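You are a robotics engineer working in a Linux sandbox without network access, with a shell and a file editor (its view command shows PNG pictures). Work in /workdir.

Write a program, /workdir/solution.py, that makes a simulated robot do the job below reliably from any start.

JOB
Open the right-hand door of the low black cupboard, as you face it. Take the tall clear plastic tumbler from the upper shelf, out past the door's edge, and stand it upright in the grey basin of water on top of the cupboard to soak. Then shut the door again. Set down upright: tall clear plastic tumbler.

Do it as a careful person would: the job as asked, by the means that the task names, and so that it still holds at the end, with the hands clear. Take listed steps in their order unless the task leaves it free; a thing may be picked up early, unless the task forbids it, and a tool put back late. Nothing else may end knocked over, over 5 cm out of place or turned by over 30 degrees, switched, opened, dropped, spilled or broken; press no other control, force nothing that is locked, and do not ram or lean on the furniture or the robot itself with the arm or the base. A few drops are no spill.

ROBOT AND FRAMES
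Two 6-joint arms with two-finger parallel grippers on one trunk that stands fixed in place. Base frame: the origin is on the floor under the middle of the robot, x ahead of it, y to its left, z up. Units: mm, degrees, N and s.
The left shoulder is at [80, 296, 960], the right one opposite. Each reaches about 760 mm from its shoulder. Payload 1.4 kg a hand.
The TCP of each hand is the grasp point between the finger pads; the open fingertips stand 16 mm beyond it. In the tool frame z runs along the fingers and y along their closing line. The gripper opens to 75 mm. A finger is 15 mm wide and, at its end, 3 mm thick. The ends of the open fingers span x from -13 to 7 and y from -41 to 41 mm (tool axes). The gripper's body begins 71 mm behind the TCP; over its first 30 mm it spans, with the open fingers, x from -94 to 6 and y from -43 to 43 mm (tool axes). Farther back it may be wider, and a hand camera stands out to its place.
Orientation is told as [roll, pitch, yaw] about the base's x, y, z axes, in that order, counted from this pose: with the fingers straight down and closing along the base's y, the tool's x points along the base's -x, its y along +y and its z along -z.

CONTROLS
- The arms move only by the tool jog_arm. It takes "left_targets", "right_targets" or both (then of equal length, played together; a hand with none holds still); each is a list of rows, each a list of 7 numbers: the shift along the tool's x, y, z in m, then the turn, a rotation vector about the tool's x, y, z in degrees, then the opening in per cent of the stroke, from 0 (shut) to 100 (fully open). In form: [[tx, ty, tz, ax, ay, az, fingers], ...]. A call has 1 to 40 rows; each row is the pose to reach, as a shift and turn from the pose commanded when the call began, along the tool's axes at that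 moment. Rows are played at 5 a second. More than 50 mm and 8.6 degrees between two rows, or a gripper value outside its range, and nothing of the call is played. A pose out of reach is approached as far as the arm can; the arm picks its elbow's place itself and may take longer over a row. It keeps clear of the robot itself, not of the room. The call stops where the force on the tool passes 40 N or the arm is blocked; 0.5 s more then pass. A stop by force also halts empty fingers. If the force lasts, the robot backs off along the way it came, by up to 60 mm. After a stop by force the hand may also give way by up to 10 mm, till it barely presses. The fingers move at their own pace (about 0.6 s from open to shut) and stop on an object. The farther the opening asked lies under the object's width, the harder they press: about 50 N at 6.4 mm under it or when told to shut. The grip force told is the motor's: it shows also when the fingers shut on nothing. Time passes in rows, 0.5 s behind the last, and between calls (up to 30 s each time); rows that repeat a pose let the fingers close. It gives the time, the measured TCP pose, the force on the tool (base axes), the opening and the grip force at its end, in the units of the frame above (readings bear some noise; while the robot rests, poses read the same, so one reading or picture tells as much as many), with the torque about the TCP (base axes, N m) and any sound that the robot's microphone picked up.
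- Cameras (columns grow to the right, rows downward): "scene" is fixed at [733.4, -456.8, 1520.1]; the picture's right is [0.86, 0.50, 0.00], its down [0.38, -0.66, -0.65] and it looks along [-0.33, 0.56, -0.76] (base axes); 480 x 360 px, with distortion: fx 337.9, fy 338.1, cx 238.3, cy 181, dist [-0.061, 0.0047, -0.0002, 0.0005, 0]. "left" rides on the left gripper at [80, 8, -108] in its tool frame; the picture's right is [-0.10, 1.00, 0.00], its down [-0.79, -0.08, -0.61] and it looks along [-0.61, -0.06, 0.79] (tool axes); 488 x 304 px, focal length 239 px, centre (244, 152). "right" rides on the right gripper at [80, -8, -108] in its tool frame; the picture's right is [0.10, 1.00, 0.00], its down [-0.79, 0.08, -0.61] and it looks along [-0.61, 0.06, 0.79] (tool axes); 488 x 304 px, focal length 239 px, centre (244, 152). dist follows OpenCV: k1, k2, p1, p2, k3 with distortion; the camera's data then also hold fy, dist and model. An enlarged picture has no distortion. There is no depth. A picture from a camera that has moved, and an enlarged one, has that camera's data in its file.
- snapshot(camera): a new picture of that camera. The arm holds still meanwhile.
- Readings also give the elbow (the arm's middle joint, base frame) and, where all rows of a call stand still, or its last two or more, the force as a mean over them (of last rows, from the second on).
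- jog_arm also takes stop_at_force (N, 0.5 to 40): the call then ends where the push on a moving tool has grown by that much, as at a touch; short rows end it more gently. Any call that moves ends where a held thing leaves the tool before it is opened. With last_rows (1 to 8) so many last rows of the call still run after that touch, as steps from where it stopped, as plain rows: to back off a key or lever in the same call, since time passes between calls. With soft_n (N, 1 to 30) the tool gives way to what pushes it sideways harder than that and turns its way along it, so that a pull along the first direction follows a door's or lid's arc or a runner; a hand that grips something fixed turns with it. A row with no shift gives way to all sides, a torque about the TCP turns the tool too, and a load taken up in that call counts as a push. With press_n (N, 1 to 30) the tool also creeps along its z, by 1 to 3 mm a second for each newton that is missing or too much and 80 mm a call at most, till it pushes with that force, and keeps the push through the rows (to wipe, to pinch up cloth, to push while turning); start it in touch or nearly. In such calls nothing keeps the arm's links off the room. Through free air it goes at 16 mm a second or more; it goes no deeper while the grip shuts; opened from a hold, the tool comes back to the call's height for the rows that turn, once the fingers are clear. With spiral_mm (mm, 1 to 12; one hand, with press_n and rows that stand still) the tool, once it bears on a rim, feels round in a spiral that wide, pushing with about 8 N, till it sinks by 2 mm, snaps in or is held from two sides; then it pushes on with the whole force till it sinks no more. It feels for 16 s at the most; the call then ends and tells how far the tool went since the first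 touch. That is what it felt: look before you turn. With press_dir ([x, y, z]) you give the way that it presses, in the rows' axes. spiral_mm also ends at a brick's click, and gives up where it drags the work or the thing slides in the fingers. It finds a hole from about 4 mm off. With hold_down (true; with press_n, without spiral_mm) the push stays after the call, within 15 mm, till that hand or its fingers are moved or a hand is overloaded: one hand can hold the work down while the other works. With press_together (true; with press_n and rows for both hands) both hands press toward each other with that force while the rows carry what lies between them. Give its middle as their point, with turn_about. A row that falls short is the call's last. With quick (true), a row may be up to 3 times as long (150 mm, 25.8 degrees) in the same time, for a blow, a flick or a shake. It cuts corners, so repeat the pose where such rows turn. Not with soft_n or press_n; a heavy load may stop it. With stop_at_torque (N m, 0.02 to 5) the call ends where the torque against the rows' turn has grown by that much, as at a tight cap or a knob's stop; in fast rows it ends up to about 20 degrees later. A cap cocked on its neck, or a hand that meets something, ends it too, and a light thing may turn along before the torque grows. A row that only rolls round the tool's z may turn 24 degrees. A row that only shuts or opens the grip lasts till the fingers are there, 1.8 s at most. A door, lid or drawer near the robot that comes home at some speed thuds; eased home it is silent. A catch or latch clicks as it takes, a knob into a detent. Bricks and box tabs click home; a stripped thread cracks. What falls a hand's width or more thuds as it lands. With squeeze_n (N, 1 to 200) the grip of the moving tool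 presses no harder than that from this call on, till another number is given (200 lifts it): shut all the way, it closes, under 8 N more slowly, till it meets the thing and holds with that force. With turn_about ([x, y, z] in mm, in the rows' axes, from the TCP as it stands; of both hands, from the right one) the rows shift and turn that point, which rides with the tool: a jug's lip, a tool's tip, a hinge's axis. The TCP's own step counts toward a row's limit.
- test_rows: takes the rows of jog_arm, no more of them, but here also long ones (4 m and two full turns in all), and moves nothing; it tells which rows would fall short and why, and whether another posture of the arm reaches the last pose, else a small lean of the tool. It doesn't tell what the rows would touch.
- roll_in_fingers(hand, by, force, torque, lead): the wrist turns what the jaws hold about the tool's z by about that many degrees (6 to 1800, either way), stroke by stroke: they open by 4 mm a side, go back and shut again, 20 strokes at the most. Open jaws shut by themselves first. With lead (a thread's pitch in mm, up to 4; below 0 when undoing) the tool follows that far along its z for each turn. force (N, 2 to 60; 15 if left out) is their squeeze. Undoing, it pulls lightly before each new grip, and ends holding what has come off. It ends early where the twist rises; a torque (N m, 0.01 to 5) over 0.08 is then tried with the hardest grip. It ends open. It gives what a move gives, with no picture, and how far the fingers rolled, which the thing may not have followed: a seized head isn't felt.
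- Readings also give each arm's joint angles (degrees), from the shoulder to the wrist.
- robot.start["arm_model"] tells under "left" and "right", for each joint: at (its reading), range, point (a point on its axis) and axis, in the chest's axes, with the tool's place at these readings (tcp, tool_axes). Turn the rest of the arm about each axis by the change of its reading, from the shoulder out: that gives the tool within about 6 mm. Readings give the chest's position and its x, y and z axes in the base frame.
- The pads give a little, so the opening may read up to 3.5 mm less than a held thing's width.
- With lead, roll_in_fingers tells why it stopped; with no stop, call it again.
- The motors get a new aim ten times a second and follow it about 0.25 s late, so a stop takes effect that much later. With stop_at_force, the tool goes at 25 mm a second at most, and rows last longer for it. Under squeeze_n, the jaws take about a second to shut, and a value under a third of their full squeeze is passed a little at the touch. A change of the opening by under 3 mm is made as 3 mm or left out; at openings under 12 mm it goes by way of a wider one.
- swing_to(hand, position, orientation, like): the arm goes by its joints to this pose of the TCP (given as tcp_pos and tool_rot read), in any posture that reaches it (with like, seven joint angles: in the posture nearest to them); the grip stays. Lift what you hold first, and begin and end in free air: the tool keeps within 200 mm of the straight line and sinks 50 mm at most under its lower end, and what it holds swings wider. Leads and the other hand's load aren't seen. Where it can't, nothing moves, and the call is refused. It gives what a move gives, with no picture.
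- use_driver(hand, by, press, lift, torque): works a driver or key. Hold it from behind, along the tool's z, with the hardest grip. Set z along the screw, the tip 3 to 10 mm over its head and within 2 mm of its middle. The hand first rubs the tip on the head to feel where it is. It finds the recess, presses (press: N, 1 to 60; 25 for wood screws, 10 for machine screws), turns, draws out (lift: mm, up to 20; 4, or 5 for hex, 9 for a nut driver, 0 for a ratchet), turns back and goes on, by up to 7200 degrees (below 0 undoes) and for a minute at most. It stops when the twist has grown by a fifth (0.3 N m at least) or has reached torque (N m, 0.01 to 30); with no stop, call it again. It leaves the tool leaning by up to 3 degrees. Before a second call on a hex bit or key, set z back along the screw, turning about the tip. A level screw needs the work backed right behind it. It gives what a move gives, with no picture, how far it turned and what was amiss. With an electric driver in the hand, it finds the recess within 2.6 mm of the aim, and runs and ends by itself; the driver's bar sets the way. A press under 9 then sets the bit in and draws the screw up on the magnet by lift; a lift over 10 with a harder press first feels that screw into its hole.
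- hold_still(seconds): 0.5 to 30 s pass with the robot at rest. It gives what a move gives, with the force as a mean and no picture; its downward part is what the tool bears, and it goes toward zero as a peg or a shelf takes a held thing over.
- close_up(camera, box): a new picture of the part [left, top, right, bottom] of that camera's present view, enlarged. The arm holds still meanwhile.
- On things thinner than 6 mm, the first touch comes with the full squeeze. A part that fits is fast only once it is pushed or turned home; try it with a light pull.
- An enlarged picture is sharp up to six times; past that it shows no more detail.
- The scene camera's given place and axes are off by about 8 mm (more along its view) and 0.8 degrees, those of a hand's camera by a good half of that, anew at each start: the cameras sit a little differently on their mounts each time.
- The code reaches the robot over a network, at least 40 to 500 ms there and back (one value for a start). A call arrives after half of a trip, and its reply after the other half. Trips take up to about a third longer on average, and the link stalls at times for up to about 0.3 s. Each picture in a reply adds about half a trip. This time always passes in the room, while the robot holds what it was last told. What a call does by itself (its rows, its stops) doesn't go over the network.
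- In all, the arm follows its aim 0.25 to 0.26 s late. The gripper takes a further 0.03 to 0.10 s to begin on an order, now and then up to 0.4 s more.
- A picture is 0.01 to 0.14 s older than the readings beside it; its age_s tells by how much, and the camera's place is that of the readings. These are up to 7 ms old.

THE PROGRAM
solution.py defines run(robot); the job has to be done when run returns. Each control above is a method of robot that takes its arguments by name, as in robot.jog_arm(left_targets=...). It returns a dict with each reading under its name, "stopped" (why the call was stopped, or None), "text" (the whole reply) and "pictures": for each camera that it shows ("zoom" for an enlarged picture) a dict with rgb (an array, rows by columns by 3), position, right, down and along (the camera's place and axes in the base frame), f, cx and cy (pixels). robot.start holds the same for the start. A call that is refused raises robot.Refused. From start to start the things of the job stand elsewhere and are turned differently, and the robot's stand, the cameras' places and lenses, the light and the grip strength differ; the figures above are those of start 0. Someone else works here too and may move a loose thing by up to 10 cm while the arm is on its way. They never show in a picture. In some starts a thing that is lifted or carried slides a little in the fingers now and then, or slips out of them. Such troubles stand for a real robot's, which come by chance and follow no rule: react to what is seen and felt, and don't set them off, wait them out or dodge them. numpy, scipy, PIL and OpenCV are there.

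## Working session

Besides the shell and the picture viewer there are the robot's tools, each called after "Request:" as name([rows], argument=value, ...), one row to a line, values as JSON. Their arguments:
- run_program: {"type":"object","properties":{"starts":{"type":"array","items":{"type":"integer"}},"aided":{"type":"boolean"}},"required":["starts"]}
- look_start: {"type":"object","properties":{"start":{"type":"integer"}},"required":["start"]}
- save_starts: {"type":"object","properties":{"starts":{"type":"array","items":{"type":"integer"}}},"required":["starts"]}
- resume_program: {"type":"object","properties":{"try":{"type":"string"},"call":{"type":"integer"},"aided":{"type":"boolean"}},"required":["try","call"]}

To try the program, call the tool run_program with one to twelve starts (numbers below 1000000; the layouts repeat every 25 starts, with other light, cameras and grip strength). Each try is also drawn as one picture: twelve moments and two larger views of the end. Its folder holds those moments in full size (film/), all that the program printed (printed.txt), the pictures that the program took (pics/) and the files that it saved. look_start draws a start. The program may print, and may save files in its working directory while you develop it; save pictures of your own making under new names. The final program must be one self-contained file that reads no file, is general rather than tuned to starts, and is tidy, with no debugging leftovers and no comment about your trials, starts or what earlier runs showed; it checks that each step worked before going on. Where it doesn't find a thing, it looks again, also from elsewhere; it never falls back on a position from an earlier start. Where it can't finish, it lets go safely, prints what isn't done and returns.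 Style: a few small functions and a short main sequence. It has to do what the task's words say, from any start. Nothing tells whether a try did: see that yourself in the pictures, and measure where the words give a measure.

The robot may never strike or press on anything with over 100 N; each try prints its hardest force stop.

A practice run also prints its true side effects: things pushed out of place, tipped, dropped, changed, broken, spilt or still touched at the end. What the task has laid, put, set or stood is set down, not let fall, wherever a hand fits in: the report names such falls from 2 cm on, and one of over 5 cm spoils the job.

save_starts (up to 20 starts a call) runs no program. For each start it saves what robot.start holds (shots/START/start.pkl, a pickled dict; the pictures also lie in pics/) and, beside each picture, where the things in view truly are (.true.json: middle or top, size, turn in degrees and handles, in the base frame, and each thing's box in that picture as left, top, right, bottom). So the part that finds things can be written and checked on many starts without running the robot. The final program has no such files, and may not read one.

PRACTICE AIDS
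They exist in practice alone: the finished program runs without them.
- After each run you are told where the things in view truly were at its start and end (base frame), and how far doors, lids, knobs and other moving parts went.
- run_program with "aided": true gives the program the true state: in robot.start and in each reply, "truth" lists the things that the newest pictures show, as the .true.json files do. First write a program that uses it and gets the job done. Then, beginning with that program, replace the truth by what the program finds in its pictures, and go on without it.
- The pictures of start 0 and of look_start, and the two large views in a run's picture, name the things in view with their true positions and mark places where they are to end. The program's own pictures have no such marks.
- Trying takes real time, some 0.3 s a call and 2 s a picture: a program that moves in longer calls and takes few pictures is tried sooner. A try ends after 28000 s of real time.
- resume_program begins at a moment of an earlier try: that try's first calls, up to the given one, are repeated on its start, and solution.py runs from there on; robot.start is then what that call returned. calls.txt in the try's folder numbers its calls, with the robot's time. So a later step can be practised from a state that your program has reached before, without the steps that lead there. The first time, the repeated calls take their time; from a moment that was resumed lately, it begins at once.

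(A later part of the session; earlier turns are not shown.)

View /workdir/pics/m0.png

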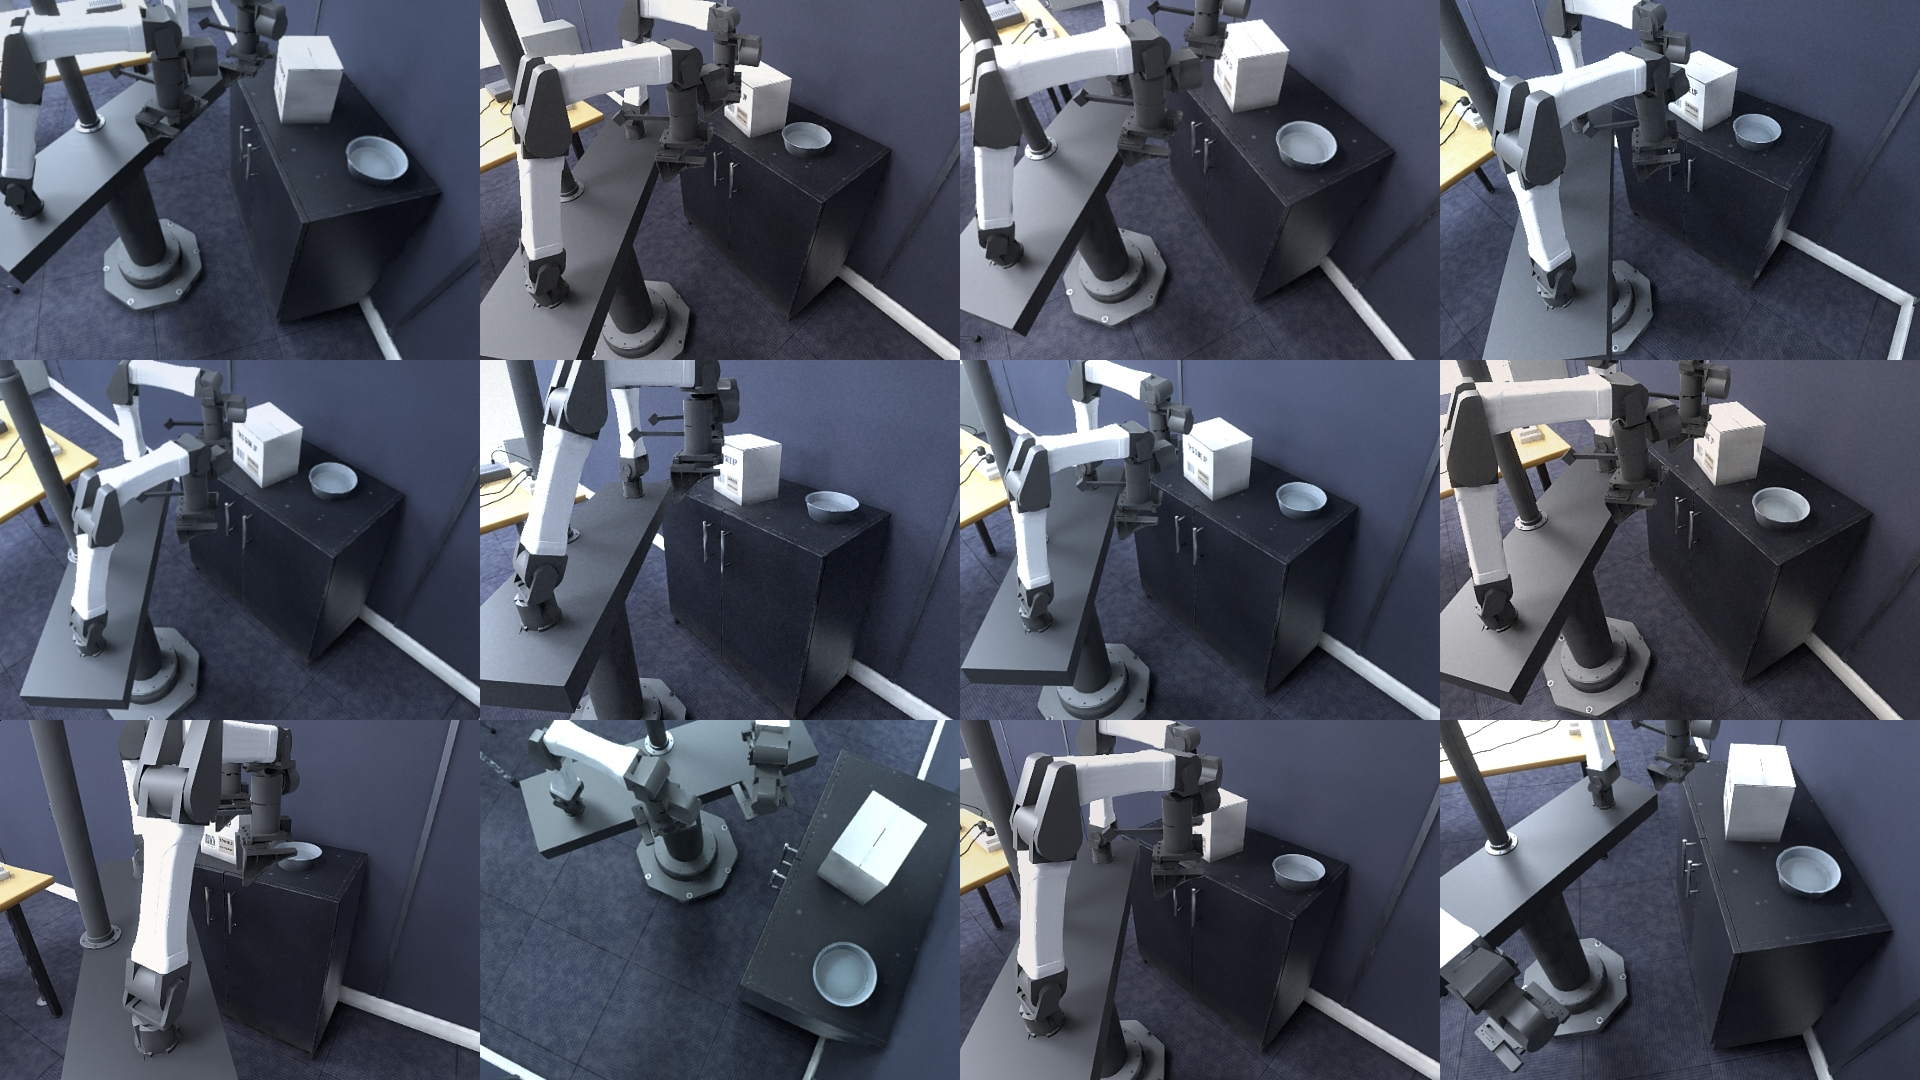

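View /workdir/pics/m1.png

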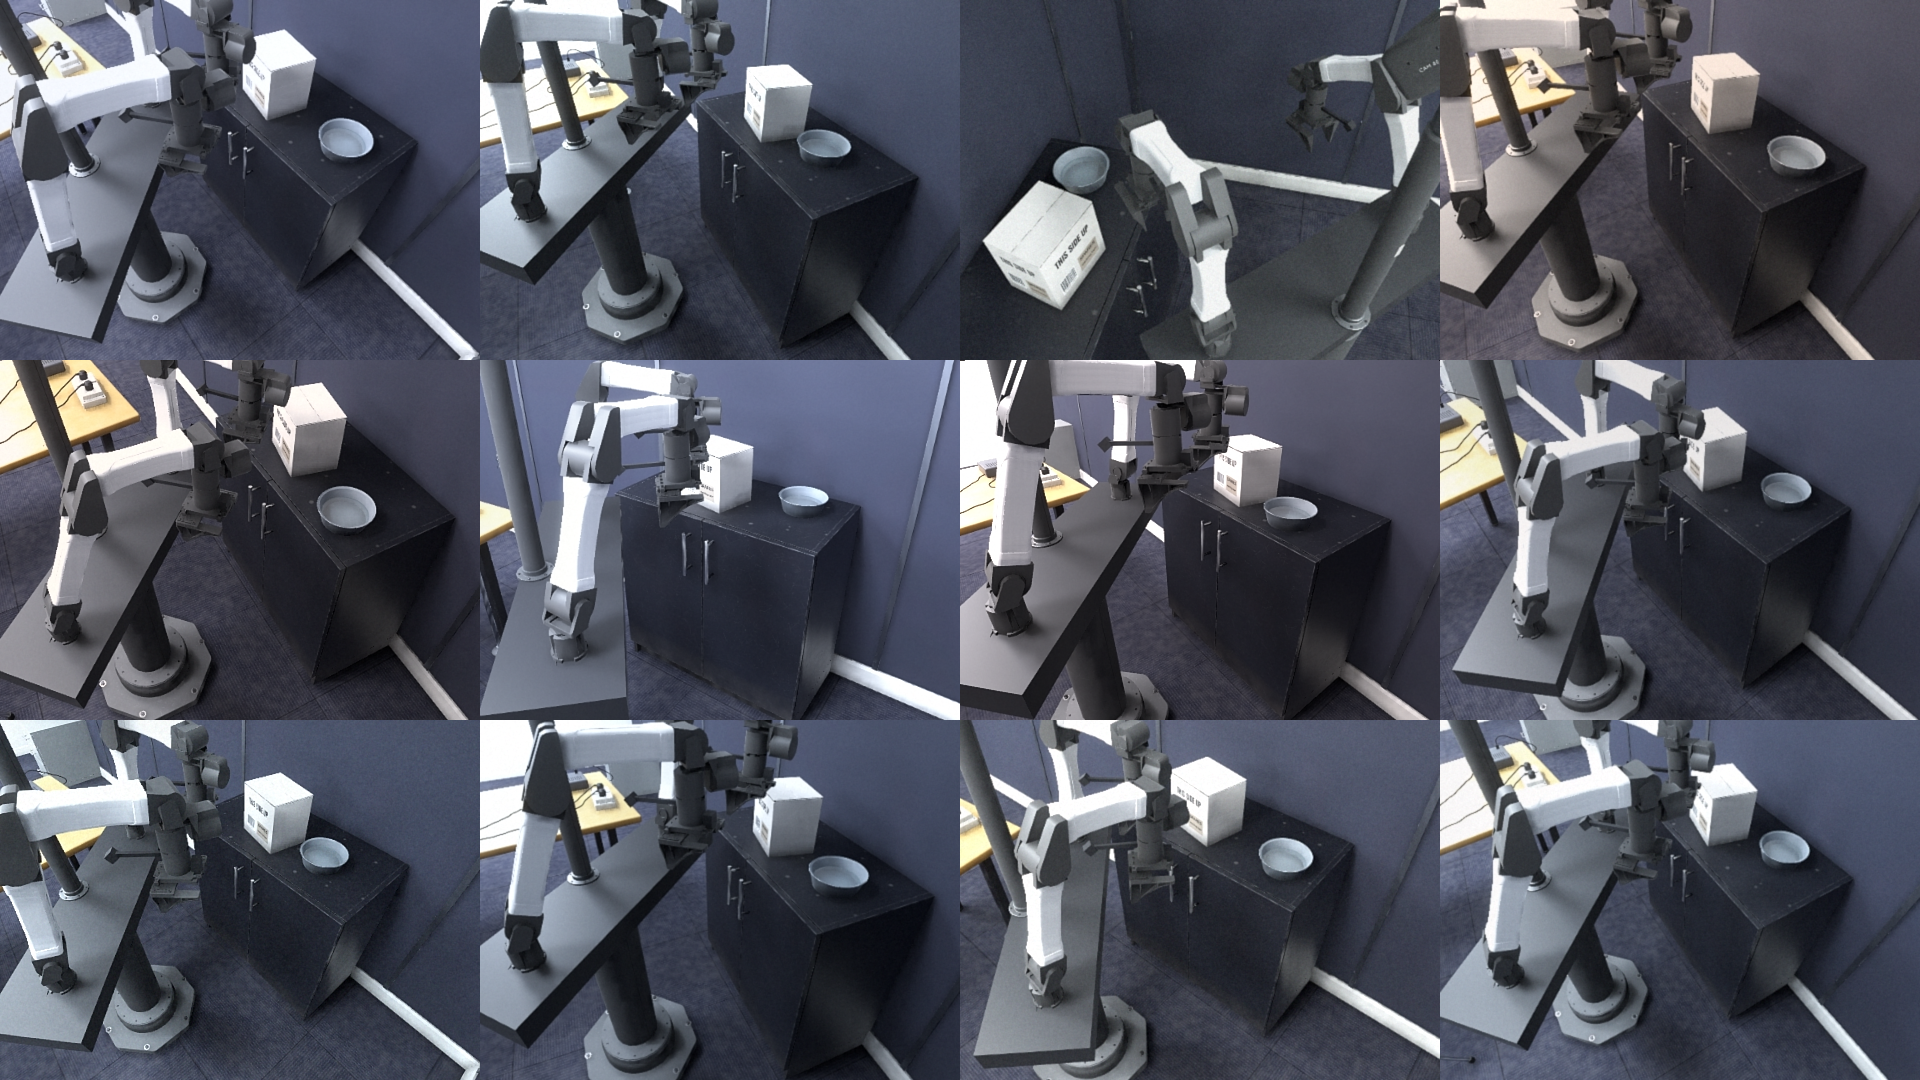

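```bash
cd /workdir; cat > summ2.py <<'E'
import json,pickle,numpy as np
from PIL import Image
M=Image.new('RGB',(488*4,304*4))
for s in range(8):
    d=pickle.load(open(f'shots/{s}/start.pkl','rb'))
    for j,c in enumerate(['left','right']):
        i=2*s+j
        M.paste(Image.fromarray(d['pictures'][c]['rgb']),(488*(i%4),304*(i//4)))
M.save('pics/h0.png')
for s in range(40):
    d=pickle.load(open(f'shots/{s}/start.pkl','rb'))
    T=[t for c in ['scene','left','right'] for t in json.load(open(f'shots/{s}/pics/000_{c}.true.json'))['things'] if t['name']=='water basin']
    print(s,d['left_tcp_pos'],d['right_tcp_pos'],d['pictures']['left']['f'],T[:1])
E
python3 summ2.py
```

```text
0 [309.3, 243.1, 1005.2] [271.5, -20.9, 1006.4] 239.3 [{'name': 'water basin', 'top': [731.0, 311.0, 804.0], 'size': [96.0, 96.0], 'yaw': 156.0}]
1 [320.7, 232.4, 1005.6] [268.4, -43.9, 1005.8] 239.3 [{'name': 'water basin', 'top': [646.0, 352.0, 804.0], 'size': [96.0, 96.0], 'yaw': 167.0}]
2 [300.6, 256.6, 1033.6] [271.4, -38.2, 1006.1] 239.3 [{'name': 'water basin', 'top': [654.0, 239.0, 804.0], 'size': [96.0, 96.0], 'yaw': -18.0}]
3 [278.2, 184.0, 1004.8] [262.2, -77.5, 1005.2] 239.3 [{'name': 'water basin', 'top': [669.0, 221.0, 804.0], 'size': [96.0, 96.0], 'yaw': -132.0}]
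4 [299.1, 257.9, 1005.3] [270.3, -34.1, 1005.7] 239.3 [{'name': 'water basin', 'top': [736.0, 360.0, 804.0], 'size': [96.0, 96.0], 'yaw': 102.0}]
5 [275.5, 183.7, 1004.6] [270.9, -23.4, 1006.4] 239.3 []
6 [290.5, 162.6, 1005.6] [256.1, -95.7, 1005.4] 239.3 [{'name': 'water basin', 'top': [787.0, 246.0, 804.0], 'size': [96.0, 96.0], 'yaw': 28.0}]
7 [299.7, 257.0, 1004.5] [265.3, -66.1, 1005.0] 239.3 [{'name': 'water basin', 'top': [628.0, 238.0, 804.0], 'size': [96.0, 96.0], 'yaw': -126.0}]
8 [281.0, 277.8, 1005.0] [266.9, -50.3, 1005.7] 239.3 [{'name': 'water basin', 'top': [584.0, 351.0, 804.0], 'size': [96.0, 96.0], 'yaw': 68.0}]
9 [284.4, 172.0, 1005.0] [262.8, -75.3, 1025.2] 239.3 [{'name': 'water basin', 'top': [780.0, 234.0, 804.0], 'size': [96.0, 96.0], 'yaw': 21.0}]
10 [278.4, 183.2, 1005.3] [265.6, -58.8, 1005.7] 239.3 []
11 [267.4, 339.2, 1004.7] [396.9, -300.2, 884.2] 239.3 [{'name': 'water basin', 'top': [675.0, 417.0, 804.0], 'size': [96.0, 96.0], 'yaw': -5.0}]
12 [287.5, 167.9, 1005.1] [266.7, -56.8, 1005.7] 239.3 [{'name': 'water basin', 'top': [705.0, 230.0, 804.0], 'size': [96.0, 96.0], 'yaw': -27.0}]
13 [300.0, 144.0, 1005.6] [258.5, -88.7, 1005.1] 239.3 []
14 [319.7, 285.7, 1005.0] [399.2, -297.0, 884.6] 239.3 [{'name': 'water basin', 'top': [727.0, 346.0, 804.0], 'size': [96.0, 96.0], 'yaw': -31.0}]
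15 [285.5, 171.3, 1031.7] [261.7, -79.9, 1005.1] 239.3 [{'name': 'water basin', 'top': [737.0, 229.0, 804.0], 'size': [96.0, 96.0], 'yaw': -89.0}]
16 [278.0, 280.5, 1031.9] [271.7, -14.5, 1006.0] 239.3 [{'name': 'water basin', 'top': [610.0, 298.0, 804.0], 'size': [96.0, 96.0], 'yaw': -4.0}]
17 [325.0, 225.8, 1005.1] [269.5, -33.2, 1005.5] 239.3 []
18 [321.5, 230.8, 1005.1] [269.6, -37.4, 1005.4] 239.3 [{'name': 'water basin', 'top': [614.0, 298.0, 804.0], 'size': [96.0, 96.0], 'yaw': -157.0}]
19 [282.9, 177.4, 1005.2] [267.0, -51.9, 1005.5] 239.3 [{'name': 'water basin', 'top': [698.0, 352.0, 804.0], 'size': [96.0, 96.0], 'yaw': 12.0}]
20 [291.6, 164.2, 1005.4] [304.3, -137.9, 1005.4] 239.3 [{'name': 'water basin', 'top': [744.0, 249.0, 804.0], 'size': [96.0, 96.0], 'yaw': 137.0}]
21 [310.7, 243.0, 1029.4] [271.3, -15.4, 1005.5] 239.3 [{'name': 'water basin', 'top': [612.0, 307.0, 804.0], 'size': [96.0, 96.0], 'yaw': 141.0}]
22 [240.8, 126.7, 1032.3] [258.5, -93.2, 1006.1] 239.3 [{'name': 'water basin', 'top': [723.0, 164.0, 804.0], 'size': [96.0, 96.0], 'yaw': -68.0}]
23 [296.5, 258.4, 1004.0] [273.2, -7.8, 1005.7] 239.3 [{'name': 'water basin', 'top': [680.0, 370.0, 804.0], 'size': [96.0, 96.0], 'yaw': 11.0}]
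24 [319.7, 232.4, 1005.2] [271.5, -18.8, 1005.7] 239.3 [{'name': 'water basin', 'top': [646.0, 318.0, 804.0], 'size': [96.0, 96.0], 'yaw': 34.0}]
25 [342.9, 243.9, 1005.2] [272.5, -20.3, 1006.4] 239.3 [{'name': 'water basin', 'centre': [731.0, 311.0, 829.0], 'size': [168.0, 168.0, 57.0], 'yaw': 156.0, 'tilt': 0, 'foot_top_z': [800.0, 857.0], 'box': [328, 125, 379, 162]}]
26 [304.0, 250.9, 1005.4] [273.3, -13.6, 1005.6] 239.3 [{'name': 'water basin', 'top': [646.0, 352.0, 804.0], 'size': [96.0, 96.0], 'yaw': 167.0}]
27 [282.9, 175.3, 1005.5] [271.6, -36.6, 1006.2] 239.3 [{'name': 'water basin', 'top': [654.0, 239.0, 804.0], 'size': [96.0, 96.0], 'yaw': -18.0}]
28 [291.7, 161.9, 1005.7] [302.6, -136.0, 1005.1] 239.3 [{'name': 'water basin', 'top': [669.0, 221.0, 804.0], 'size': [96.0, 96.0], 'yaw': -132.0}]
29 [312.2, 239.8, 1030.6] [269.5, -45.2, 1005.3] 239.3 [{'name': 'water basin', 'top': [736.0, 360.0, 804.0], 'size': [96.0, 96.0], 'yaw': 102.0}]
30 [281.8, 174.9, 1004.8] [269.7, -36.3, 1005.8] 239.3 []
31 [293.8, 155.9, 1005.7] [257.4, -89.0, 1005.8] 239.3 [{'name': 'water basin', 'top': [787.0, 245.0, 804.0], 'size': [96.0, 96.0], 'yaw': 28.0}]
32 [326.8, 222.0, 1005.0] [267.5, -47.9, 1005.7] 239.3 [{'name': 'water basin', 'top': [628.0, 238.0, 804.0], 'size': [96.0, 96.0], 'yaw': -126.0}]
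33 [306.9, 249.8, 1005.2] [267.2, -56.2, 1005.2] 239.3 [{'name': 'water basin', 'top': [584.0, 351.0, 804.0], 'size': [96.0, 96.0], 'yaw': 68.0}]
34 [304.2, 133.1, 1005.4] [255.4, -93.7, 1005.3] 239.3 [{'name': 'water basin', 'top': [780.0, 234.0, 804.0], 'size': [96.0, 96.0], 'yaw': 21.0}]
35 [311.9, 244.1, 1005.3] [268.7, -43.8, 1005.7] 239.3 [{'name': 'water basin', 'top': [696.0, 236.0, 804.0], 'size': [96.0, 96.0], 'yaw': 168.0}]
36 [326.6, 284.2, 1004.9] [396.7, -297.9, 884.8] 239.3 [{'name': 'water basin', 'top': [675.0, 417.0, 804.0], 'size': [96.0, 96.0], 'yaw': -5.0}]
37 [300.7, 146.0, 1005.3] [268.3, -49.2, 1005.4] 239.3 [{'name': 'water basin', 'top': [705.0, 230.0, 804.0], 'size': [96.0, 96.0], 'yaw': -27.0}]
38 [323.9, 224.2, 1005.2] [260.5, -81.0, 1005.5] 239.3 [{'name': 'water basin', 'top': [696.0, 272.0, 804.0], 'size': [96.0, 96.0], 'yaw': 62.0}]
39 [274.1, 284.2, 1004.5] [271.3, -22.4, 1006.4] 239.3 []
```

View /workdir/pics/h0.png

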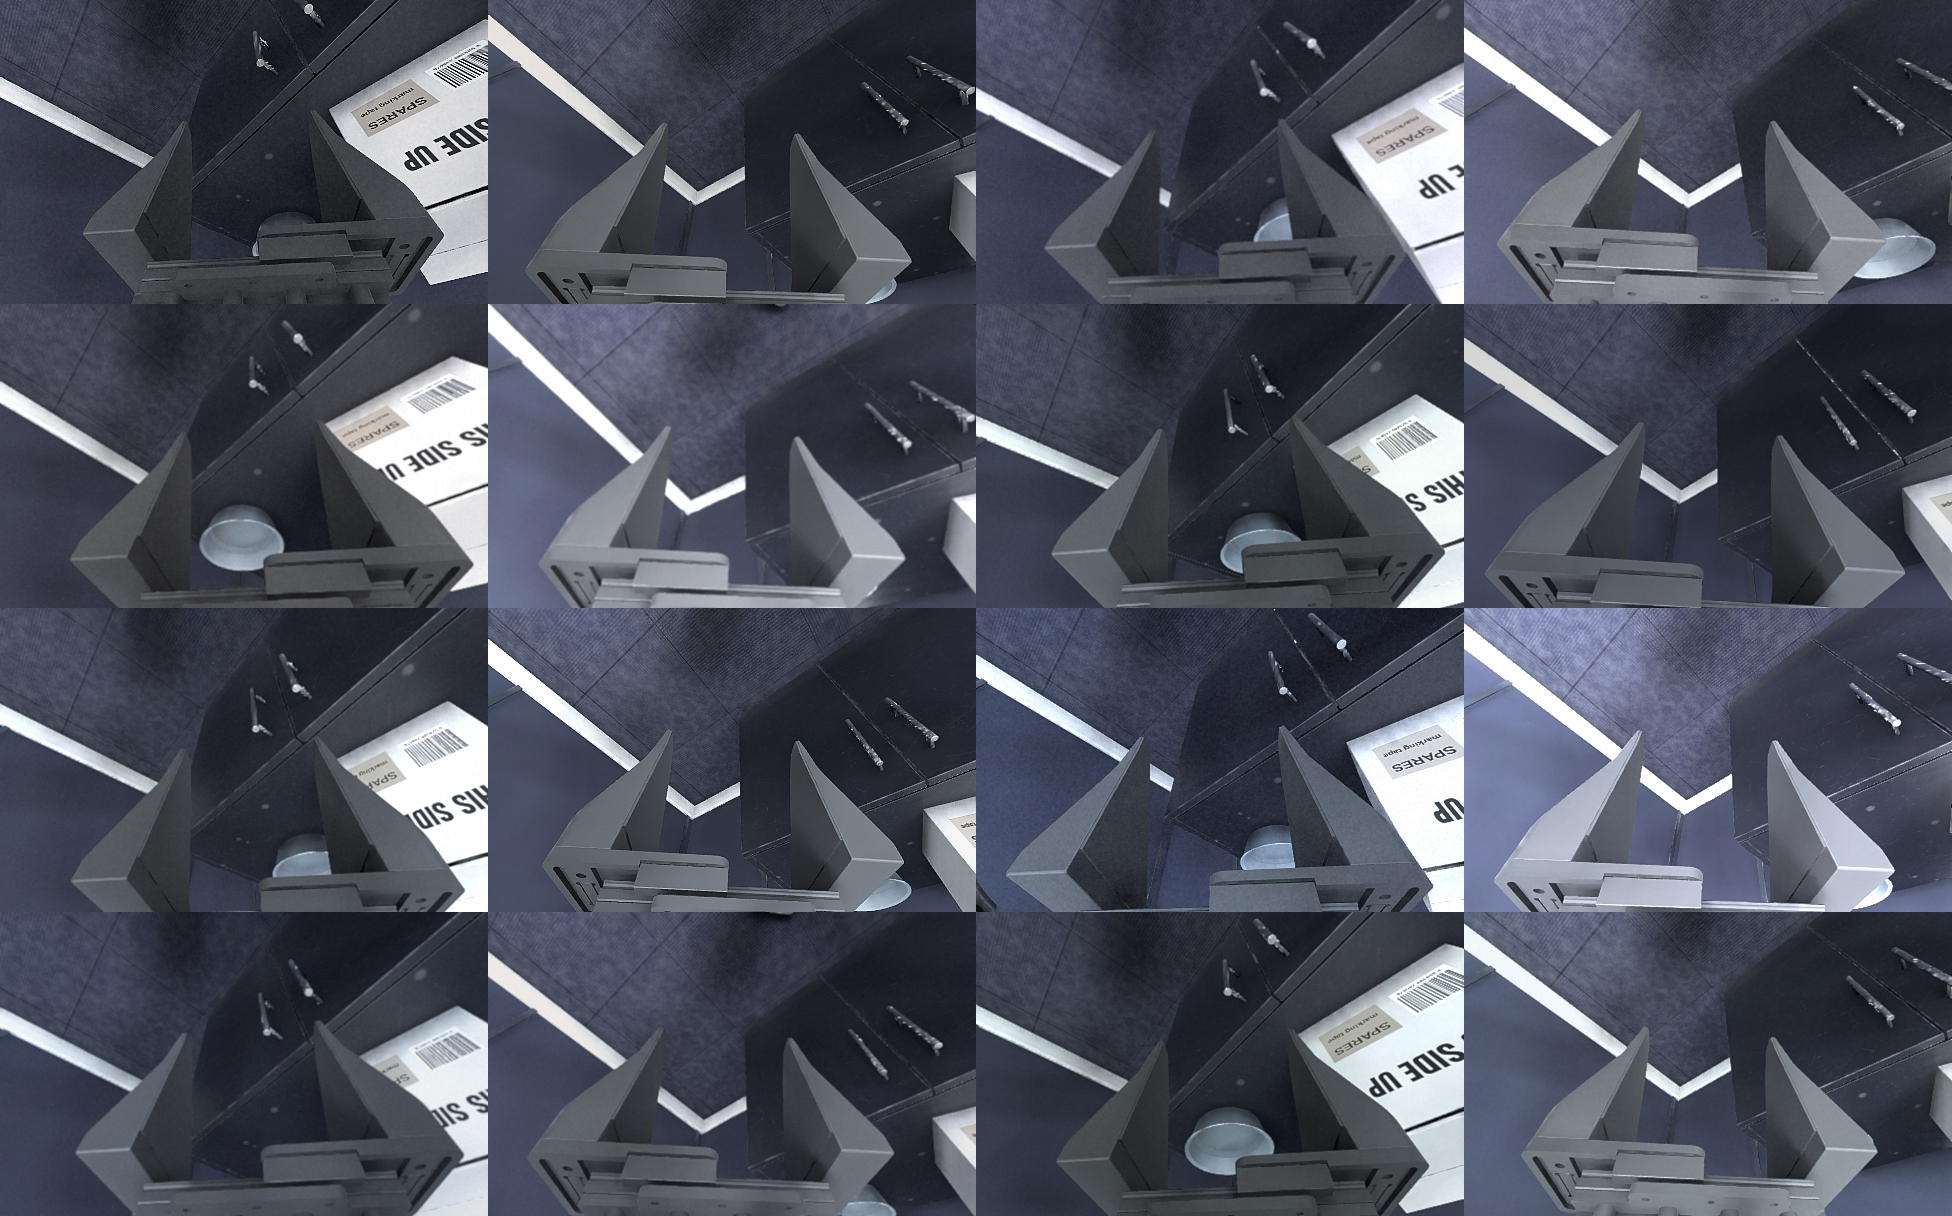

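```bash
mkdir -p /workdir/dev; cd /workdir/dev; cat > kin.py <<'E'
import numpy as np, pickle
from scipy.spatial.transform import Rotation as Rot
from scipy.optimize import least_squares
R0=np.diag([-1.,1,-1])
def rpy2R(r): return Rot.from_euler('xyz',r,degrees=True).as_matrix()@R0
def R2rpy(R): return Rot.from_matrix(R@R0).as_euler('xyz',degrees=True)
def rod(a,t):
    K=np.array([[0,-a[2],a[1]],[a[2],0,-a[0]],[-a[1],a[0],0]])
    return np.eye(3)+np.sin(t)*K+(1-np.cos(t))*K@K
class Arm:
    def __init__(s,start,h):
        m=start['arm_model'][h]; s.J=[0,1,3,4,5,6]
        s.at=np.array(m['at'])[s.J]; s.rng=np.array(m['range'])[s.J]
        c=np.array(start['chest position'])
        s.pt=np.array(m['point'])[s.J]+c; s.ax=np.array(m['axis'])[s.J]; s.ax/=np.linalg.norm(s.ax,axis=1)[:,None]
        s.tcp=np.array(m['tcp'])+c; s.R=np.array(m['tool_axes']).T
    def fk(s,q,full=False):
        R=np.eye(3);t=np.zeros(3);P=[];A=[]
        for p,a,d in zip(s.pt,s.ax,np.radians(np.array(q)-s.at)):
            P.append(R@p+t);A.append(R@a)
            r=rod(a,d); t=R@(p-r@p)+t; R=R@r
        if full: return R@s.tcp+t,R@s.R,np.array(P),np.array(A)
        return R@s.tcp+t,R@s.R
    def ik(s,p,R,q0=None,margin=0):
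        q=np.array(s.at if q0 is None else q0,float)
        for i in range(60):
            a,B,P,A=s.fk(q,True)
            e=np.r_[p-a,200*Rot.from_matrix(R@B.T).as_rotvec()]
            if np.linalg.norm(e)<.2: break
            J=np.vstack([np.cross(A,a-P).T,200*A.T])
            d=np.degrees(np.linalg.solve(J.T@J+100*np.eye(6),J.T@e))
            d*=min(1,20/np.abs(d).max())
            q=np.clip(q+d,s.rng[:,0]+margin,s.rng[:,1]-margin)
        return q,np.linalg.norm(e)
def aim(head,down,roll=0):
    "tool z at compass heading head, pitched down by down"
    return Rot.from_euler('ZY',[head,down-90],degrees=True).as_matrix()@R0@Rot.from_euler('z',roll,degrees=True).as_matrix()
if __name__=='__main__':
    st=pickle.load(open('../shots/0/start.pkl','rb'))
    L=Arm(st,'left');Rr=Arm(st,'right')
    print(rpy2R(st['left_tool_rot']),L.R)
    np.set_printoptions(precision=0,suppress=True,linewidth=200)
    for piv in [(598,77),(633,112),(633,41),(704,41),(704,-29),(775,-29)]:
        print('piv',piv)
        for nm,A in(('L',L),('R',Rr)):
          for th in range(0,106,15):
            a=np.radians(135+th);u=np.array([np.cos(a),np.sin(a),0]);n=np.array([-u[1],u[0],0])
            h=np.r_[piv,700]+352*u+38*n
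            out=''
            for down in (30,45,60):
                ok=[rel for rel in range(-90,91,15) if A.ik(h,aim(45+th+rel,down),margin=2)[1]<1]
                out+=' d%d:%s'%(down,(ok[0],ok[-1]) if ok else None)
            print(nm,th,h,out)
E
python3 kin.py
```

```text
[[-9.99998477e-01 -1.21845916e-05 -1.74528583e-03]
 [ 0.00000000e+00  9.99975631e-01 -6.98126030e-03]
 [ 1.74532837e-03 -6.98124966e-03 -9.99974108e-01]] [[-1.0e+00  8.0e-04 -1.2e-03]
 [ 8.0e-04  1.0e+00 -6.7e-03]
 [ 1.2e-03 -6.7e-03 -1.0e+00]]
piv (598, 77)
L 0 [322. 299. 700.]  d30:(-90, 30) d45:(-90, 45) d60:(-90, 45)
L 15 [274. 220. 700.]  d30:(-30, -15) d45:(-60, 0) d60:(-90, 15)
L 30 [248. 131. 700.]  d30:(-75, -45) d45:(-90, -30) d60:(-90, -15)
L 45 [246.  39. 700.]  d30:(-90, -75) d45:(-90, -60) d60:(-90, -45)
L 60 [268. -51. 700.]  d30:(-90, -90) d45:(-90, -75) d60:(-90, 90)
L 75 [ 312. -132.  700.]  d30:None d45:(-90, 90) d60:(-90, 90)
L 90 [ 376. -199.  700.]  d30:None d45:None d60:None
L 105 [ 455. -247.  700.]  d30:None d45:None d60:None
R 0 [322. 299. 700.]  d30:(-15, 60) d45:(0, 45) d60:None
R 15 [274. 220. 700.]  d30:(-60, 75) d45:(-60, 75) d60:(-60, 75)
R 30 [248. 131. 700.]  d30:(-90, 75) d45:(-90, 90) d60:(-90, 90)
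R 45 [246.  39. 700.]  d30:(-90, 45) d45:(-90, 60) d60:(-90, 75)
R 60 [268. -51. 700.]  d30:(-90, 15) d45:(-90, 30) d60:(-90, 45)
R 75 [ 312. -132.  700.]  d30:(-45, -15) d45:(-90, 0) d60:(-90, 15)
R 90 [ 376. -199.  700.]  d30:(-90, -45) d45:(-90, -30) d60:(-90, -15)
R 105 [ 455. -247.  700.]  d30:(-90, -60) d45:(-90, -45) d60:(-90, -45)
piv (633, 112)
L 0 [357. 334. 700.]  d30:(-90, 30) d45:(-90, 45) d60:(-90, 60)
L 15 [309. 255. 700.]  d30:(-30, 0) d45:(-90, 15) d60:(-90, 30)
L 30 [283. 166. 700.]  d30:(-60, -30) d45:(-90, -15) d60:(-90, -15)
L 45 [281.  74. 700.]  d30:(-90, -60) d45:(-90, -45) d60:(-90, -45)
L 60 [303. -16. 700.]  d30:(-90, -75) d45:(-90, -75) d60:(-90, -60)
L 75 [347. -97. 700.]  d30:(-90, -90) d45:(-90, 90) d60:(-90, 90)
L 90 [ 411. -164.  700.]  d30:None d45:None d60:None
L 105 [ 490. -212.  700.]  d30:None d45:None d60:None
R 0 [357. 334. 700.]  d30:(0, 30) d45:None d60:None
R 15 [309. 255. 700.]  d30:(-45, 60) d45:(-45, 60) d60:(-15, 30)
R 30 [283. 166. 700.]  d30:(-90, 60) d45:(-90, 75) d60:(-90, 75)
R 45 [281.  74. 700.]  d30:(-90, 45) d45:(-90, 60) d60:(-90, 75)
R 60 [303. -16. 700.]  d30:(-90, 15) d45:(-90, 30) d60:(-90, 45)
R 75 [347. -97. 700.]  d30:(-60, -15) d45:(-90, 0) d60:(-90, 15)
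R 90 [ 411. -164.  700.]  d30:(-90, -30) d45:(-90, -30) d60:(-90, -15)
R 105 [ 490. -212.  700.]  d30:(-90, -60) d45:(-90, -45) d60:(-90, -45)
piv (633, 41)
L 0 [357. 263. 700.]  d30:(-90, 15) d45:(-90, 30) d60:(-90, 45)
L 15 [309. 184. 700.]  d30:(-45, -15) d45:(-90, 0) d60:(-90, 15)
L 30 [283.  95. 700.]  d30:(-75, -45) d45:(-90, -30) d60:(-90, -15)
L 45 [281.   3. 700.]  d30:(-90, -60) d45:(-90, -60) d60:(-90, -45)
L 60 [303. -87. 700.]  d30:(-90, -75) d45:(-90, -75) d60:(-90, 90)
L 75 [ 347. -168.  700.]  d30:None d45:None d60:None
L 90 [ 411. -235.  700.]  d30:None d45:None d60:None
L 105 [ 490. -283.  700.]  d30:None d45:None d60:None
R 0 [357. 263. 700.]  d30:(-30, 60) d45:(-15, 45) d60:None
R 15 [309. 184. 700.]  d30:(-75, 75) d45:(-75, 75) d60:(-75, 75)
R 30 [283.  95. 700.]  d30:(-90, 60) d45:(-90, 75) d60:(-90, 90)
R 45 [281.   3. 700.]  d30:(-90, 45) d45:(-90, 60) d60:(-90, 60)
R 60 [303. -87. 700.]  d30:(-90, 15) d45:(-90, 30) d60:(-90, 30)
R 75 [ 347. -168.  700.]  d30:(-60, -15) d45:(-90, -15) d60:(-90, 0)
R 90 [ 411. -235.  700.]  d30:(-90, -45) d45:(-90, -30) d60:(-90, -30)
R 105 [ 490. -283.  700.]  d30:(-90, -60) d45:(-90, -60) d60:(-90, -45)
piv (704, 41)
L 0 [428. 263. 700.]  d30:(-90, 30) d45:(-90, 45) d60:(-90, 45)
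L 15 [380. 184. 700.]  d30:(-45, 0) d45:(-90, 15) d60:(-90, 15)
L 30 [354.  95. 700.]  d30:(-90, -30) d45:(-90, -15) d60:(-90, -15)
L 45 [352.   3. 700.]  d30:(-90, -60) d45:(-90, -45) d60:(-90, -30)
L 60 [374. -87. 700.]  d30:(-90, -75) d45:(-90, -60) d60:(-90, -60)
L 75 [ 418. -168.  700.]  d30:None d45:None d60:None
L 90 [ 482. -235.  700.]  d30:None d45:None d60:None
L 105 [ 561. -283.  700.]  d30:None d45:None d60:None
R 0 [428. 263. 700.]  d30:(-15, 45) d45:(15, 15) d60:None
R 15 [380. 184. 700.]  d30:(-60, 60) d45:(-60, 60) d60:(-60, 45)
R 30 [354.  95. 700.]  d30:(-90, 60) d45:(-90, 75) d60:(-90, 75)
R 45 [352.   3. 700.]  d30:(-90, 30) d45:(-90, 45) d60:(-90, 60)
R 60 [374. -87. 700.]  d30:(-90, 0) d45:(-90, 15) d60:(-90, 30)
R 75 [ 418. -168.  700.]  d30:(-90, -15) d45:(-90, -15) d60:(-90, 0)
R 90 [ 482. -235.  700.]  d30:(-90, -45) d45:(-90, -30) d60:(-90, -30)
R 105 [ 561. -283.  700.]  d30:(-90, -75) d45:(-90, -60) d60:(-90, -45)
piv (704, -29)
L 0 [428. 193. 700.]  d30:(-90, 15) d45:(-90, 30) d60:(-90, 45)
L 15 [380. 114. 700.]  d30:(-75, -15) d45:(-90, 0) d60:(-90, 15)
L 30 [354.  25. 700.]  d30:(-90, -45) d45:(-90, -30) d60:(-90, -15)
L 45 [352. -67. 700.]  d30:(-90, -60) d45:(-90, -45) d60:(-90, -45)
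L 60 [ 374. -157.  700.]  d30:(-90, -90) d45:(-90, -90) d60:(-90, -90)
L 75 [ 418. -238.  700.]  d30:None d45:None d60:None
L 90 [ 482. -305.  700.]  d30:None d45:None d60:None
L 105 [ 561. -353.  700.]  d30:None d45:None d60:None
R 0 [428. 193. 700.]  d30:(-45, 60) d45:(-45, 60) d60:(0, 15)
R 15 [380. 114. 700.]  d30:(-90, 60) d45:(-90, 75) d60:(-90, 75)
R 30 [354.  25. 700.]  d30:(-90, 60) d45:(-90, 60) d60:(-90, 75)
R 45 [352. -67. 700.]  d30:(-90, 30) d45:(-90, 45) d60:(-90, 45)
R 60 [ 374. -157.  700.]  d30:(-60, 0) d45:(-90, 15) d60:(-90, 15)
R 75 [ 418. -238.  700.]  d30:(-90, -30) d45:(-90, -15) d60:(-90, -15)
R 90 [ 482. -305.  700.]  d30:(-90, -60) d45:(-90, -45) d60:(-90, -30)
R 105 [ 561. -353.  700.]  d30:(-90, -75) d45:(-90, -75) d60:(-90, -60)
piv (775, -29)
L 0 [499. 193. 700.]  d30:(-90, 15) d45:(-90, 30) d60:(-90, 45)
L 15 [451. 114. 700.]  d30:(-90, 0) d45:(-90, 0) d60:(-90, 15)
L 30 [425.  25. 700.]  d30:(-90, -30) d45:(-90, -15) d60:(-90, -15)
L 45 [423. -67. 700.]  d30:(-90, -60) d45:(-90, -45) d60:(-90, -45)
L 60 [ 445. -157.  700.]  d30:(-90, -90) d45:None d60:None
L 75 [ 489. -238.  700.]  d30:None d45:None d60:None
L 90 [ 553. -305.  700.]  d30:None d45:None d60:None
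L 105 [ 632. -353.  700.]  d30:None d45:None d60:None
R 0 [499. 193. 700.]  d30:(-30, 45) d45:(-15, 15) d60:None
R 15 [451. 114. 700.]  d30:(-75, 45) d45:(-75, 45) d60:(-75, 45)
R 30 [425.  25. 700.]  d30:(-90, 45) d45:(-90, 60) d60:(-90, 60)
R 45 [423. -67. 700.]  d30:(-90, 30) d45:(-90, 30) d60:(-90, 45)
R 60 [ 445. -157.  700.]  d30:(-90, 0) d45:(-90, 0) d60:(-90, 15)
R 75 [ 489. -238.  700.]  d30:(-90, -30) d45:(-90, -15) d60:(-90, -15)
R 90 [ 553. -305.  700.]  d30:(-90, -60) d45:(-90, -45) d60:(-90, -30)
R 105 [ 632. -353.  700.]  d30:(-90, -90) d45:(-90, -90) d60:None
```

```bash
cd /workdir/dev; cat > lib0.py <<'E'
import numpy as np, pickle, json
from scipy.spatial.transform import Rotation as Rot
R0=np.diag([-1.,1,-1])
def rpy2R(r): return Rot.from_euler('xyz',r,degrees=True).as_matrix()@R0
def R2rpy(R): return Rot.from_matrix(R@R0).as_euler('xyz',degrees=True)
def aim(head,down,roll=0):
    return Rot.from_euler('ZY',[head,down-90],degrees=True).as_matrix()@R0@Rot.from_euler('z',roll,degrees=True).as_matrix()
LOG=[]
class Hand:
    def __init__(s,robot,h):
        s.r=robot;s.h=h;s.last=robot.start
        s.p=np.array(s.last[h+'_tcp_pos'],float);s.R=rpy2R(s.last[h+'_tool_rot']);s.g=100
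    def meas(s): return np.array(s.last[s.h+'_tcp_pos']),rpy2R(s.last[s.h+'_tool_rot'])
    def rep(s,tag):
        o=s.last;h=s.h;p,R=s.meas()
        print(tag,'t',o['time'],h,'cmd',s.p.round(0),'err',(p-s.p).round(1),np.degrees(Rot.from_matrix(R@s.R.T).as_rotvec()).round(1),'F',o[h+'_ft_force'],'w',o[h+'_gripper_width'],o[h+'_grasp_force'],'q',o[h+'_joint angles'],'stop',o['stopped'],list(o.get('pictures',{})))
        LOG.append((tag,o))
    def path(s,poses,g=None,step=35,turn=6,tag='',**kw):
        if g is not None: s.g=g
        seq=[];p,R=s.p,s.R
        for q,Q in poses:
            q=np.array(q,float);rv=Rot.from_matrix(R.T@Q).as_rotvec()
            n=int(max(1,np.ceil(np.linalg.norm(q-p)/step),np.ceil(np.degrees(np.linalg.norm(rv))/turn)))
            seq+=[(p+(q-p)*k/n,R@Rot.from_rotvec(rv*k/n).as_matrix()) for k in range(1,n+1)]
            p,R=q,Q
        for i in range(0,len(seq),40):
            rows=[[*(s.R.T@(q-s.p)/1000),*np.degrees(Rot.from_matrix(s.R.T@Q).as_rotvec()),s.g] for q,Q in seq[i:i+40]]
            s.last=s.r.jog_arm(**{s.h+'_targets':[[float(v) for v in r] for r in rows]},**kw)
            s.p,s.R=seq[i:i+40][-1]
            s.rep(tag)
            if s.last['stopped']: s.p,s.R=s.meas();break
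        return s.last
    def go(s,p,R=None,**kw): return s.path([(p,s.R if R is None else R)],**kw)
    def swing(s,p,R,tag='',**kw):
        s.last=s.r.swing_to(hand=s.h,position=[float(v) for v in p],orientation=[float(v) for v in R2rpy(R)],**kw);s.p=np.array(p,float);s.R=R;s.rep(tag)
def thing(o,name):
    t=o['truth']
    if isinstance(t,dict): t=t['things']
    for x in t:
        if name in x['name']: return x
def dump(): pickle.dump(LOG,open('log.pkl','wb'))
E
cat > e1.py <<'E'
def run(robot):
    print(robot.start['truth'])
    D=thing(robot.start,'door');piv=np.array(D['pivot'][:2])
    L=Hand(robot,'left');R=Hand(robot,'right')
    def hp(th,r=352,o=38,z=720):
        a=np.radians(135+th);u=np.array([np.cos(a),np.sin(a),0]);n=np.array([-u[1],u[0],0])
        return np.r_[piv,z]+r*u+o*n
    L.go([200,480,1100],aim(45,80),tag='park')
    print(L.last['text'])
    A=aim(55,30)
    R.path([(hp(0)-200*A[:,2]+[0,-60,130],aim(55,55)),(hp(0)-100*A[:,2],A)],tag='pre')
    R.go(hp(0)-50*A[:,2],tag='pre2')
    R.go(hp(0),tag='at',step=15)
    R.path([(R.p,R.R)]*3,g=0,tag='grip')
    for t0 in (0,30,60):
        R.path([(hp(t),aim(55+t*.4,30+t*.15)) for t in range(t0+3,t0+31,3)],tag='open')
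        print(R.last['text'],R.last['truth'])
    for z,dn,o in ((800,50,250),(700,40,200),(650,30,150)):
        L.go(hp(0,200,o,z),aim(25,dn),tag='look')
        print(L.last['truth'])
    dump()
E
cat lib0.py e1.py > ../solution.py
```

```text
(no output)
```

Request:
run_program(starts=[0], aided=true)

```text
start 0: the program ran to its end; ended at 24 s after 11 calls; force stops 0; side effects: cupboard door2 is still touched; picture: runs/004_start0/film.png
truly, at the start (base frame, mm): right black cupboard door middle [499.0, 188.0, 441.0], turned to 0.0 degrees (shut 0.0, open 108.0); water basin top [731.0, 311.0, 804.0], turned 156.0 degrees; carton front flap middle [397.0, 466.0, 998.0], turned to -0.0 degrees (shut 0.0, open 200.0); carton right flap middle [467.0, 433.0, 994.0], turned to -0.0 degrees (shut 0.0, open 200.0); spares carton middle [431.0, 488.0, 896.0], turned -57.0 degrees; carton back flap middle [465.0, 510.0, 998.0], turned to -0.0 degrees (shut 0.0, open 200.0)
truly, at the end (base frame, mm): right black cupboard door middle [480.0, -86.0, 441.0], turned to 87.3 degrees (shut 0.0, open 108.0); tall tumbler middle [482.0, 281.0, 519.0], turned -45.0 degrees; water basin top [731.0, 311.0, 804.0], turned 156.0 degrees
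truly, parts that move: right black cupboard door turns from 0 (shut) to 108 (open) degrees: 0 at the start, 0 to 87.3 on the way, 87.3 at the end; carton front flap turns from 0 (shut) to 200 (open) degrees: -0 at the start, -0 to -0 on the way, -0 at the end; carton right flap turns from 0 (shut) to 200 (open) degrees: -0 at the start, -0 to -0 on the way, -0 at the end; carton back flap turns from 0 (shut) to 200 (open) degrees: -0 at the start, -0 to -0 on the way, -0 at the end; left black cupboard door turns from 0 (shut) to 108 (open) degrees: 0 at the start, 0 to 0 on the way, 0 at the end
': [[398.0, -223.0, 670.0]], 'moves': 'turns', 'axis': [0.0, 0.0, 1.0], 'pivot': [633.0, 41.0, 440.0], 'now': 87.2, 'shut_open': [0.0, 108.0]}, {'name': 'water basin', 'top': [731.0, 311.0, 804.0], 'size': [96.0, 96.0], 'yaw': 156.0}, {'name': 'carton front flap', 'centre': [397.0, 466.0, 998.0], 'handles': [[430.0, 487.0, 998.0]], 'moves': 'turns', 'axis': [0.54, -0.84, 0.0], 'pivot': [364.0, 444.0, 998.0], 'now': -0.0, 'shut_open': [0.0, 200.0]}, {'name': 'carton right flap', 'centre': [467.0, 433.0, 994.0], 'handles': [[448.0, 463.0, 994.0]], 'moves': 'turns', 'axis': [0.84, 0.54, 0.0], 'pivot': [486.0, 404.0, 994.0], 'now': -0.0, 'shut_open': [0.0, 200.0]}, {'name': 'carton back flap', 'centre': [465.0, 510.0, 998.0], 'handles': [[432.0, 489.0, 998.0]], 'moves': 'turns', 'axis': [-0.54, 0.84, 0.0], 'pivot': [498.0, 531.0, 998.0], 'now': -0.0, 'shut_open': [0.0, 200.0]}, {'name': 'spares carton', 'centre': [431.0, 488.0, 896.0], 'size': [200.0, 160.0, 192.0], 'yaw': -57.0, 'tilt': 0, 'foot_top_z': [800.0, 992.0]}]
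look t 21.9 left cmd [315.   6. 800.] err [-124.6   -1.4   38.2] [ -4.7  11.1 -15.8] F [-0.3, 3.4, 0.4] w 75.1 0.1 q [73.1, 15.9, 0.0, 120.2, 38.7, 117.6, 81.4] stop None []
[{'name': 'right black cupboard door', 'centre': [480.0, -86.0, 441.0], 'handles': [[398.0, -224.0, 670.0]], 'moves': 'turns', 'axis': [0.0, 0.0, 1.0], 'pivot': [633.0, 41.0, 440.0], 'now': 87.3, 'shut_open': [0.0, 108.0]}, {'name': 'water basin', 'top': [731.0, 311.0, 804.0], 'size': [96.0, 96.0], 'yaw': 156.0}]
look t 22.8 left cmd [350.  41. 700.] err [-160.   -36.8  138.2] [ -7.7  20.7 -15.8] F [-0.7, 3.4, 1.1] w 75.1 0.1 q [73.1, 15.9, 0.0, 120.2, 38.7, 117.6, 81.4] stop None []
[{'name': 'right black cupboard door', 'centre': [480.0, -86.0, 441.0], 'handles': [[398.0, -224.0, 670.0]], 'moves': 'turns', 'axis': [0.0, 0.0, 1.0], 'pivot': [633.0, 41.0, 440.0], 'now': 87.3, 'shut_open': [0.0, 108.0]}, {'name': 'water basin', 'top': [731.0, 311.0, 804.0], 'size': [96.0, 96.0], 'yaw': 156.0}]
look t 23.6 left cmd [386.  76. 650.] err [-195.3  -72.3  188.2] [-10.6  30.3 -15.7] F [-0.2, 2.9, 0.2] w 75.1 0.0 q [73.1, 15.9, 0.0, 120.2, 38.7, 117.6, 81.4] stop None []
[{'name': 'right black cupboard door', 'centre': [480.0, -86.0, 441.0], 'handles': [[398.0, -224.0, 670.0]], 'moves': 'turns', 'axis': [0.0, 0.0, 1.0], 'pivot': [633.0, 41.0, 440.0], 'now': 87.3, 'shut_open': [0.0, 108.0]}, {'name': 'water basin', 'top': [731.0, 311.0, 804.0], 'size': [96.0, 96.0], 'yaw': 156.0}]
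```

```bash
cd /workdir/runs/004_start0; ls . pics film; cat calls.txt | cut -c1-200; grep -v "^\[{" printed.txt | cut -c1-260 | grep -v "^right_\|^left_\|^chest"
```

```text
.:
calls.txt
film
film.png
log.pkl
pics
printed.txt
solution.py

film:
00_0s.png
01_0s.png
02_6s.png
03_6s.png
04_13s.png
05_13s.png
06_18s.png
07_18s.png
08_24s.png
09_24s.png
10_24s.png
11_24s.png

pics:
000_left.json
000_left.png
000_right.json
000_right.png
000_scene.json
000_scene.png
1 1.6 s jog_arm
2 5.9 s jog_arm
3 7.0 s jog_arm
4 8.6 s jog_arm
5 10.3 s jog_arm
6 13.0 s jog_arm
7 15.7 s jog_arm
8 18.4 s jog_arm
9 21.9 s jog_arm
10 22.8 s jog_arm
11 23.6 s jog_arm
park t 1.6 left cmd [ 200.  480. 1100.] err [  52.8 -107.4  -51.5] [ -2.1   4.5 -20.7] F [1.0, -0.9, -0.9] w 75.1 0.3 q [-20.5, -7.3, 0.0, 94.9, 87.3, 91.1, 3.7] stop None []
time: 1.6
left hand out of reach, approached as far as the arm can: row 5 (row 5: joint 4 at its end (1 is at the shoulder); short by 23.0 mm and 4.0 degrees)
left joints allow a turn about the tool's z of: [70.0, -60.0]
pre t 5.9 right cmd [308. 192. 770.] err [-1.1 -5.9  1.3] [ 0.1  0.3 -0.1] F [-2.0, -5.7, 4.1] w 75.1 0.1 q [65.4, 48.0, 0.0, 110.6, -38.1, 99.0, 5.6] stop None []
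pre2 t 7.0 right cmd [332. 228. 745.] err [-2.4 -0.4  7.3] [ 1.1 -0.2 -0.1] F [-2.8, -6.6, 3.2] w 75.1 0.0 q [64.9, 57.7, 0.0, 96.1, -34.4, 98.5, 5.3] stop None []
at t 8.6 right cmd [357. 263. 720.] err [-2.1  1.4  7.6] [ 1.  -0.1 -0.2] F [-3.7, -7.4, 3.8] w 75.1 0.0 q [64.1, 68.7, 0.0, 78.3, -27.6, 98.0, 5.0] stop None []
grip t 10.3 right cmd [357. 263. 720.] err [-9.4  5.3  7. ] [1.7 1.6 0.8] F [-2.6, -5.3, 2.5] w 11.6 49.8 q [64.4, 68.7, 0.0, 78.1, -27.1, 96.3, 6.2] stop None []
open t 13.0 right cmd [283.  95. 720.] err [-6.8 15.   3.6] [2.1 0.7 2.9] F [0.0, 2.9, -0.2] w 11.9 50.1 q [59.1, 48.8, 0.0, 129.0, -54.6, 80.1, -4.7] stop None []
time: 13.0
right joints allow a turn about the tool's z of: [80.0, -10.0]
open t 15.7 right cmd [303. -87. 720.] err [-8.   9.9 -0.9] [ 1.7 -1.5  4.5] F [-0.3, 5.2, -8.3] w 11.9 50.2 q [28.3, 39.2, 0.0, 150.6, -47.5, 49.7, -41.5] stop None []
time: 15.7
right joints allow a turn about the tool's z of: [170.0, -70.0]
open t 18.4 right cmd [ 411. -235.  720.] err [-14.7   1.9  -6.3] [ 0.5 -1.2  4.3] F [-11.8, -1.4, -0.4] w 13.6 50.2 q [-4.1, 46.6, 0.0, 113.0, 29.1, 43.7, -103.6] stop None []
time: 18.4
right joints allow a turn about the tool's z of: [220.0, -20.0]
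look t 21.9 left cmd [315.   6. 800.] err [-124.6   -1.4   38.2] [ -4.7  11.1 -15.8] F [-0.3, 3.4, 0.4] w 75.1 0.1 q [73.1, 15.9, 0.0, 120.2, 38.7, 117.6, 81.4] stop None []
look t 22.8 left cmd [350.  41. 700.] err [-160.   -36.8  138.2] [ -7.7  20.7 -15.8] F [-0.7, 3.4, 1.1] w 75.1 0.1 q [73.1, 15.9, 0.0, 120.2, 38.7, 117.6, 81.4] stop None []
look t 23.6 left cmd [386.  76. 650.] err [-195.3  -72.3  188.2] [-10.6  30.3 -15.7] F [-0.2, 2.9, 0.2] w 75.1 0.0 q [73.1, 15.9, 0.0, 120.2, 38.7, 117.6, 81.4] stop None []
```

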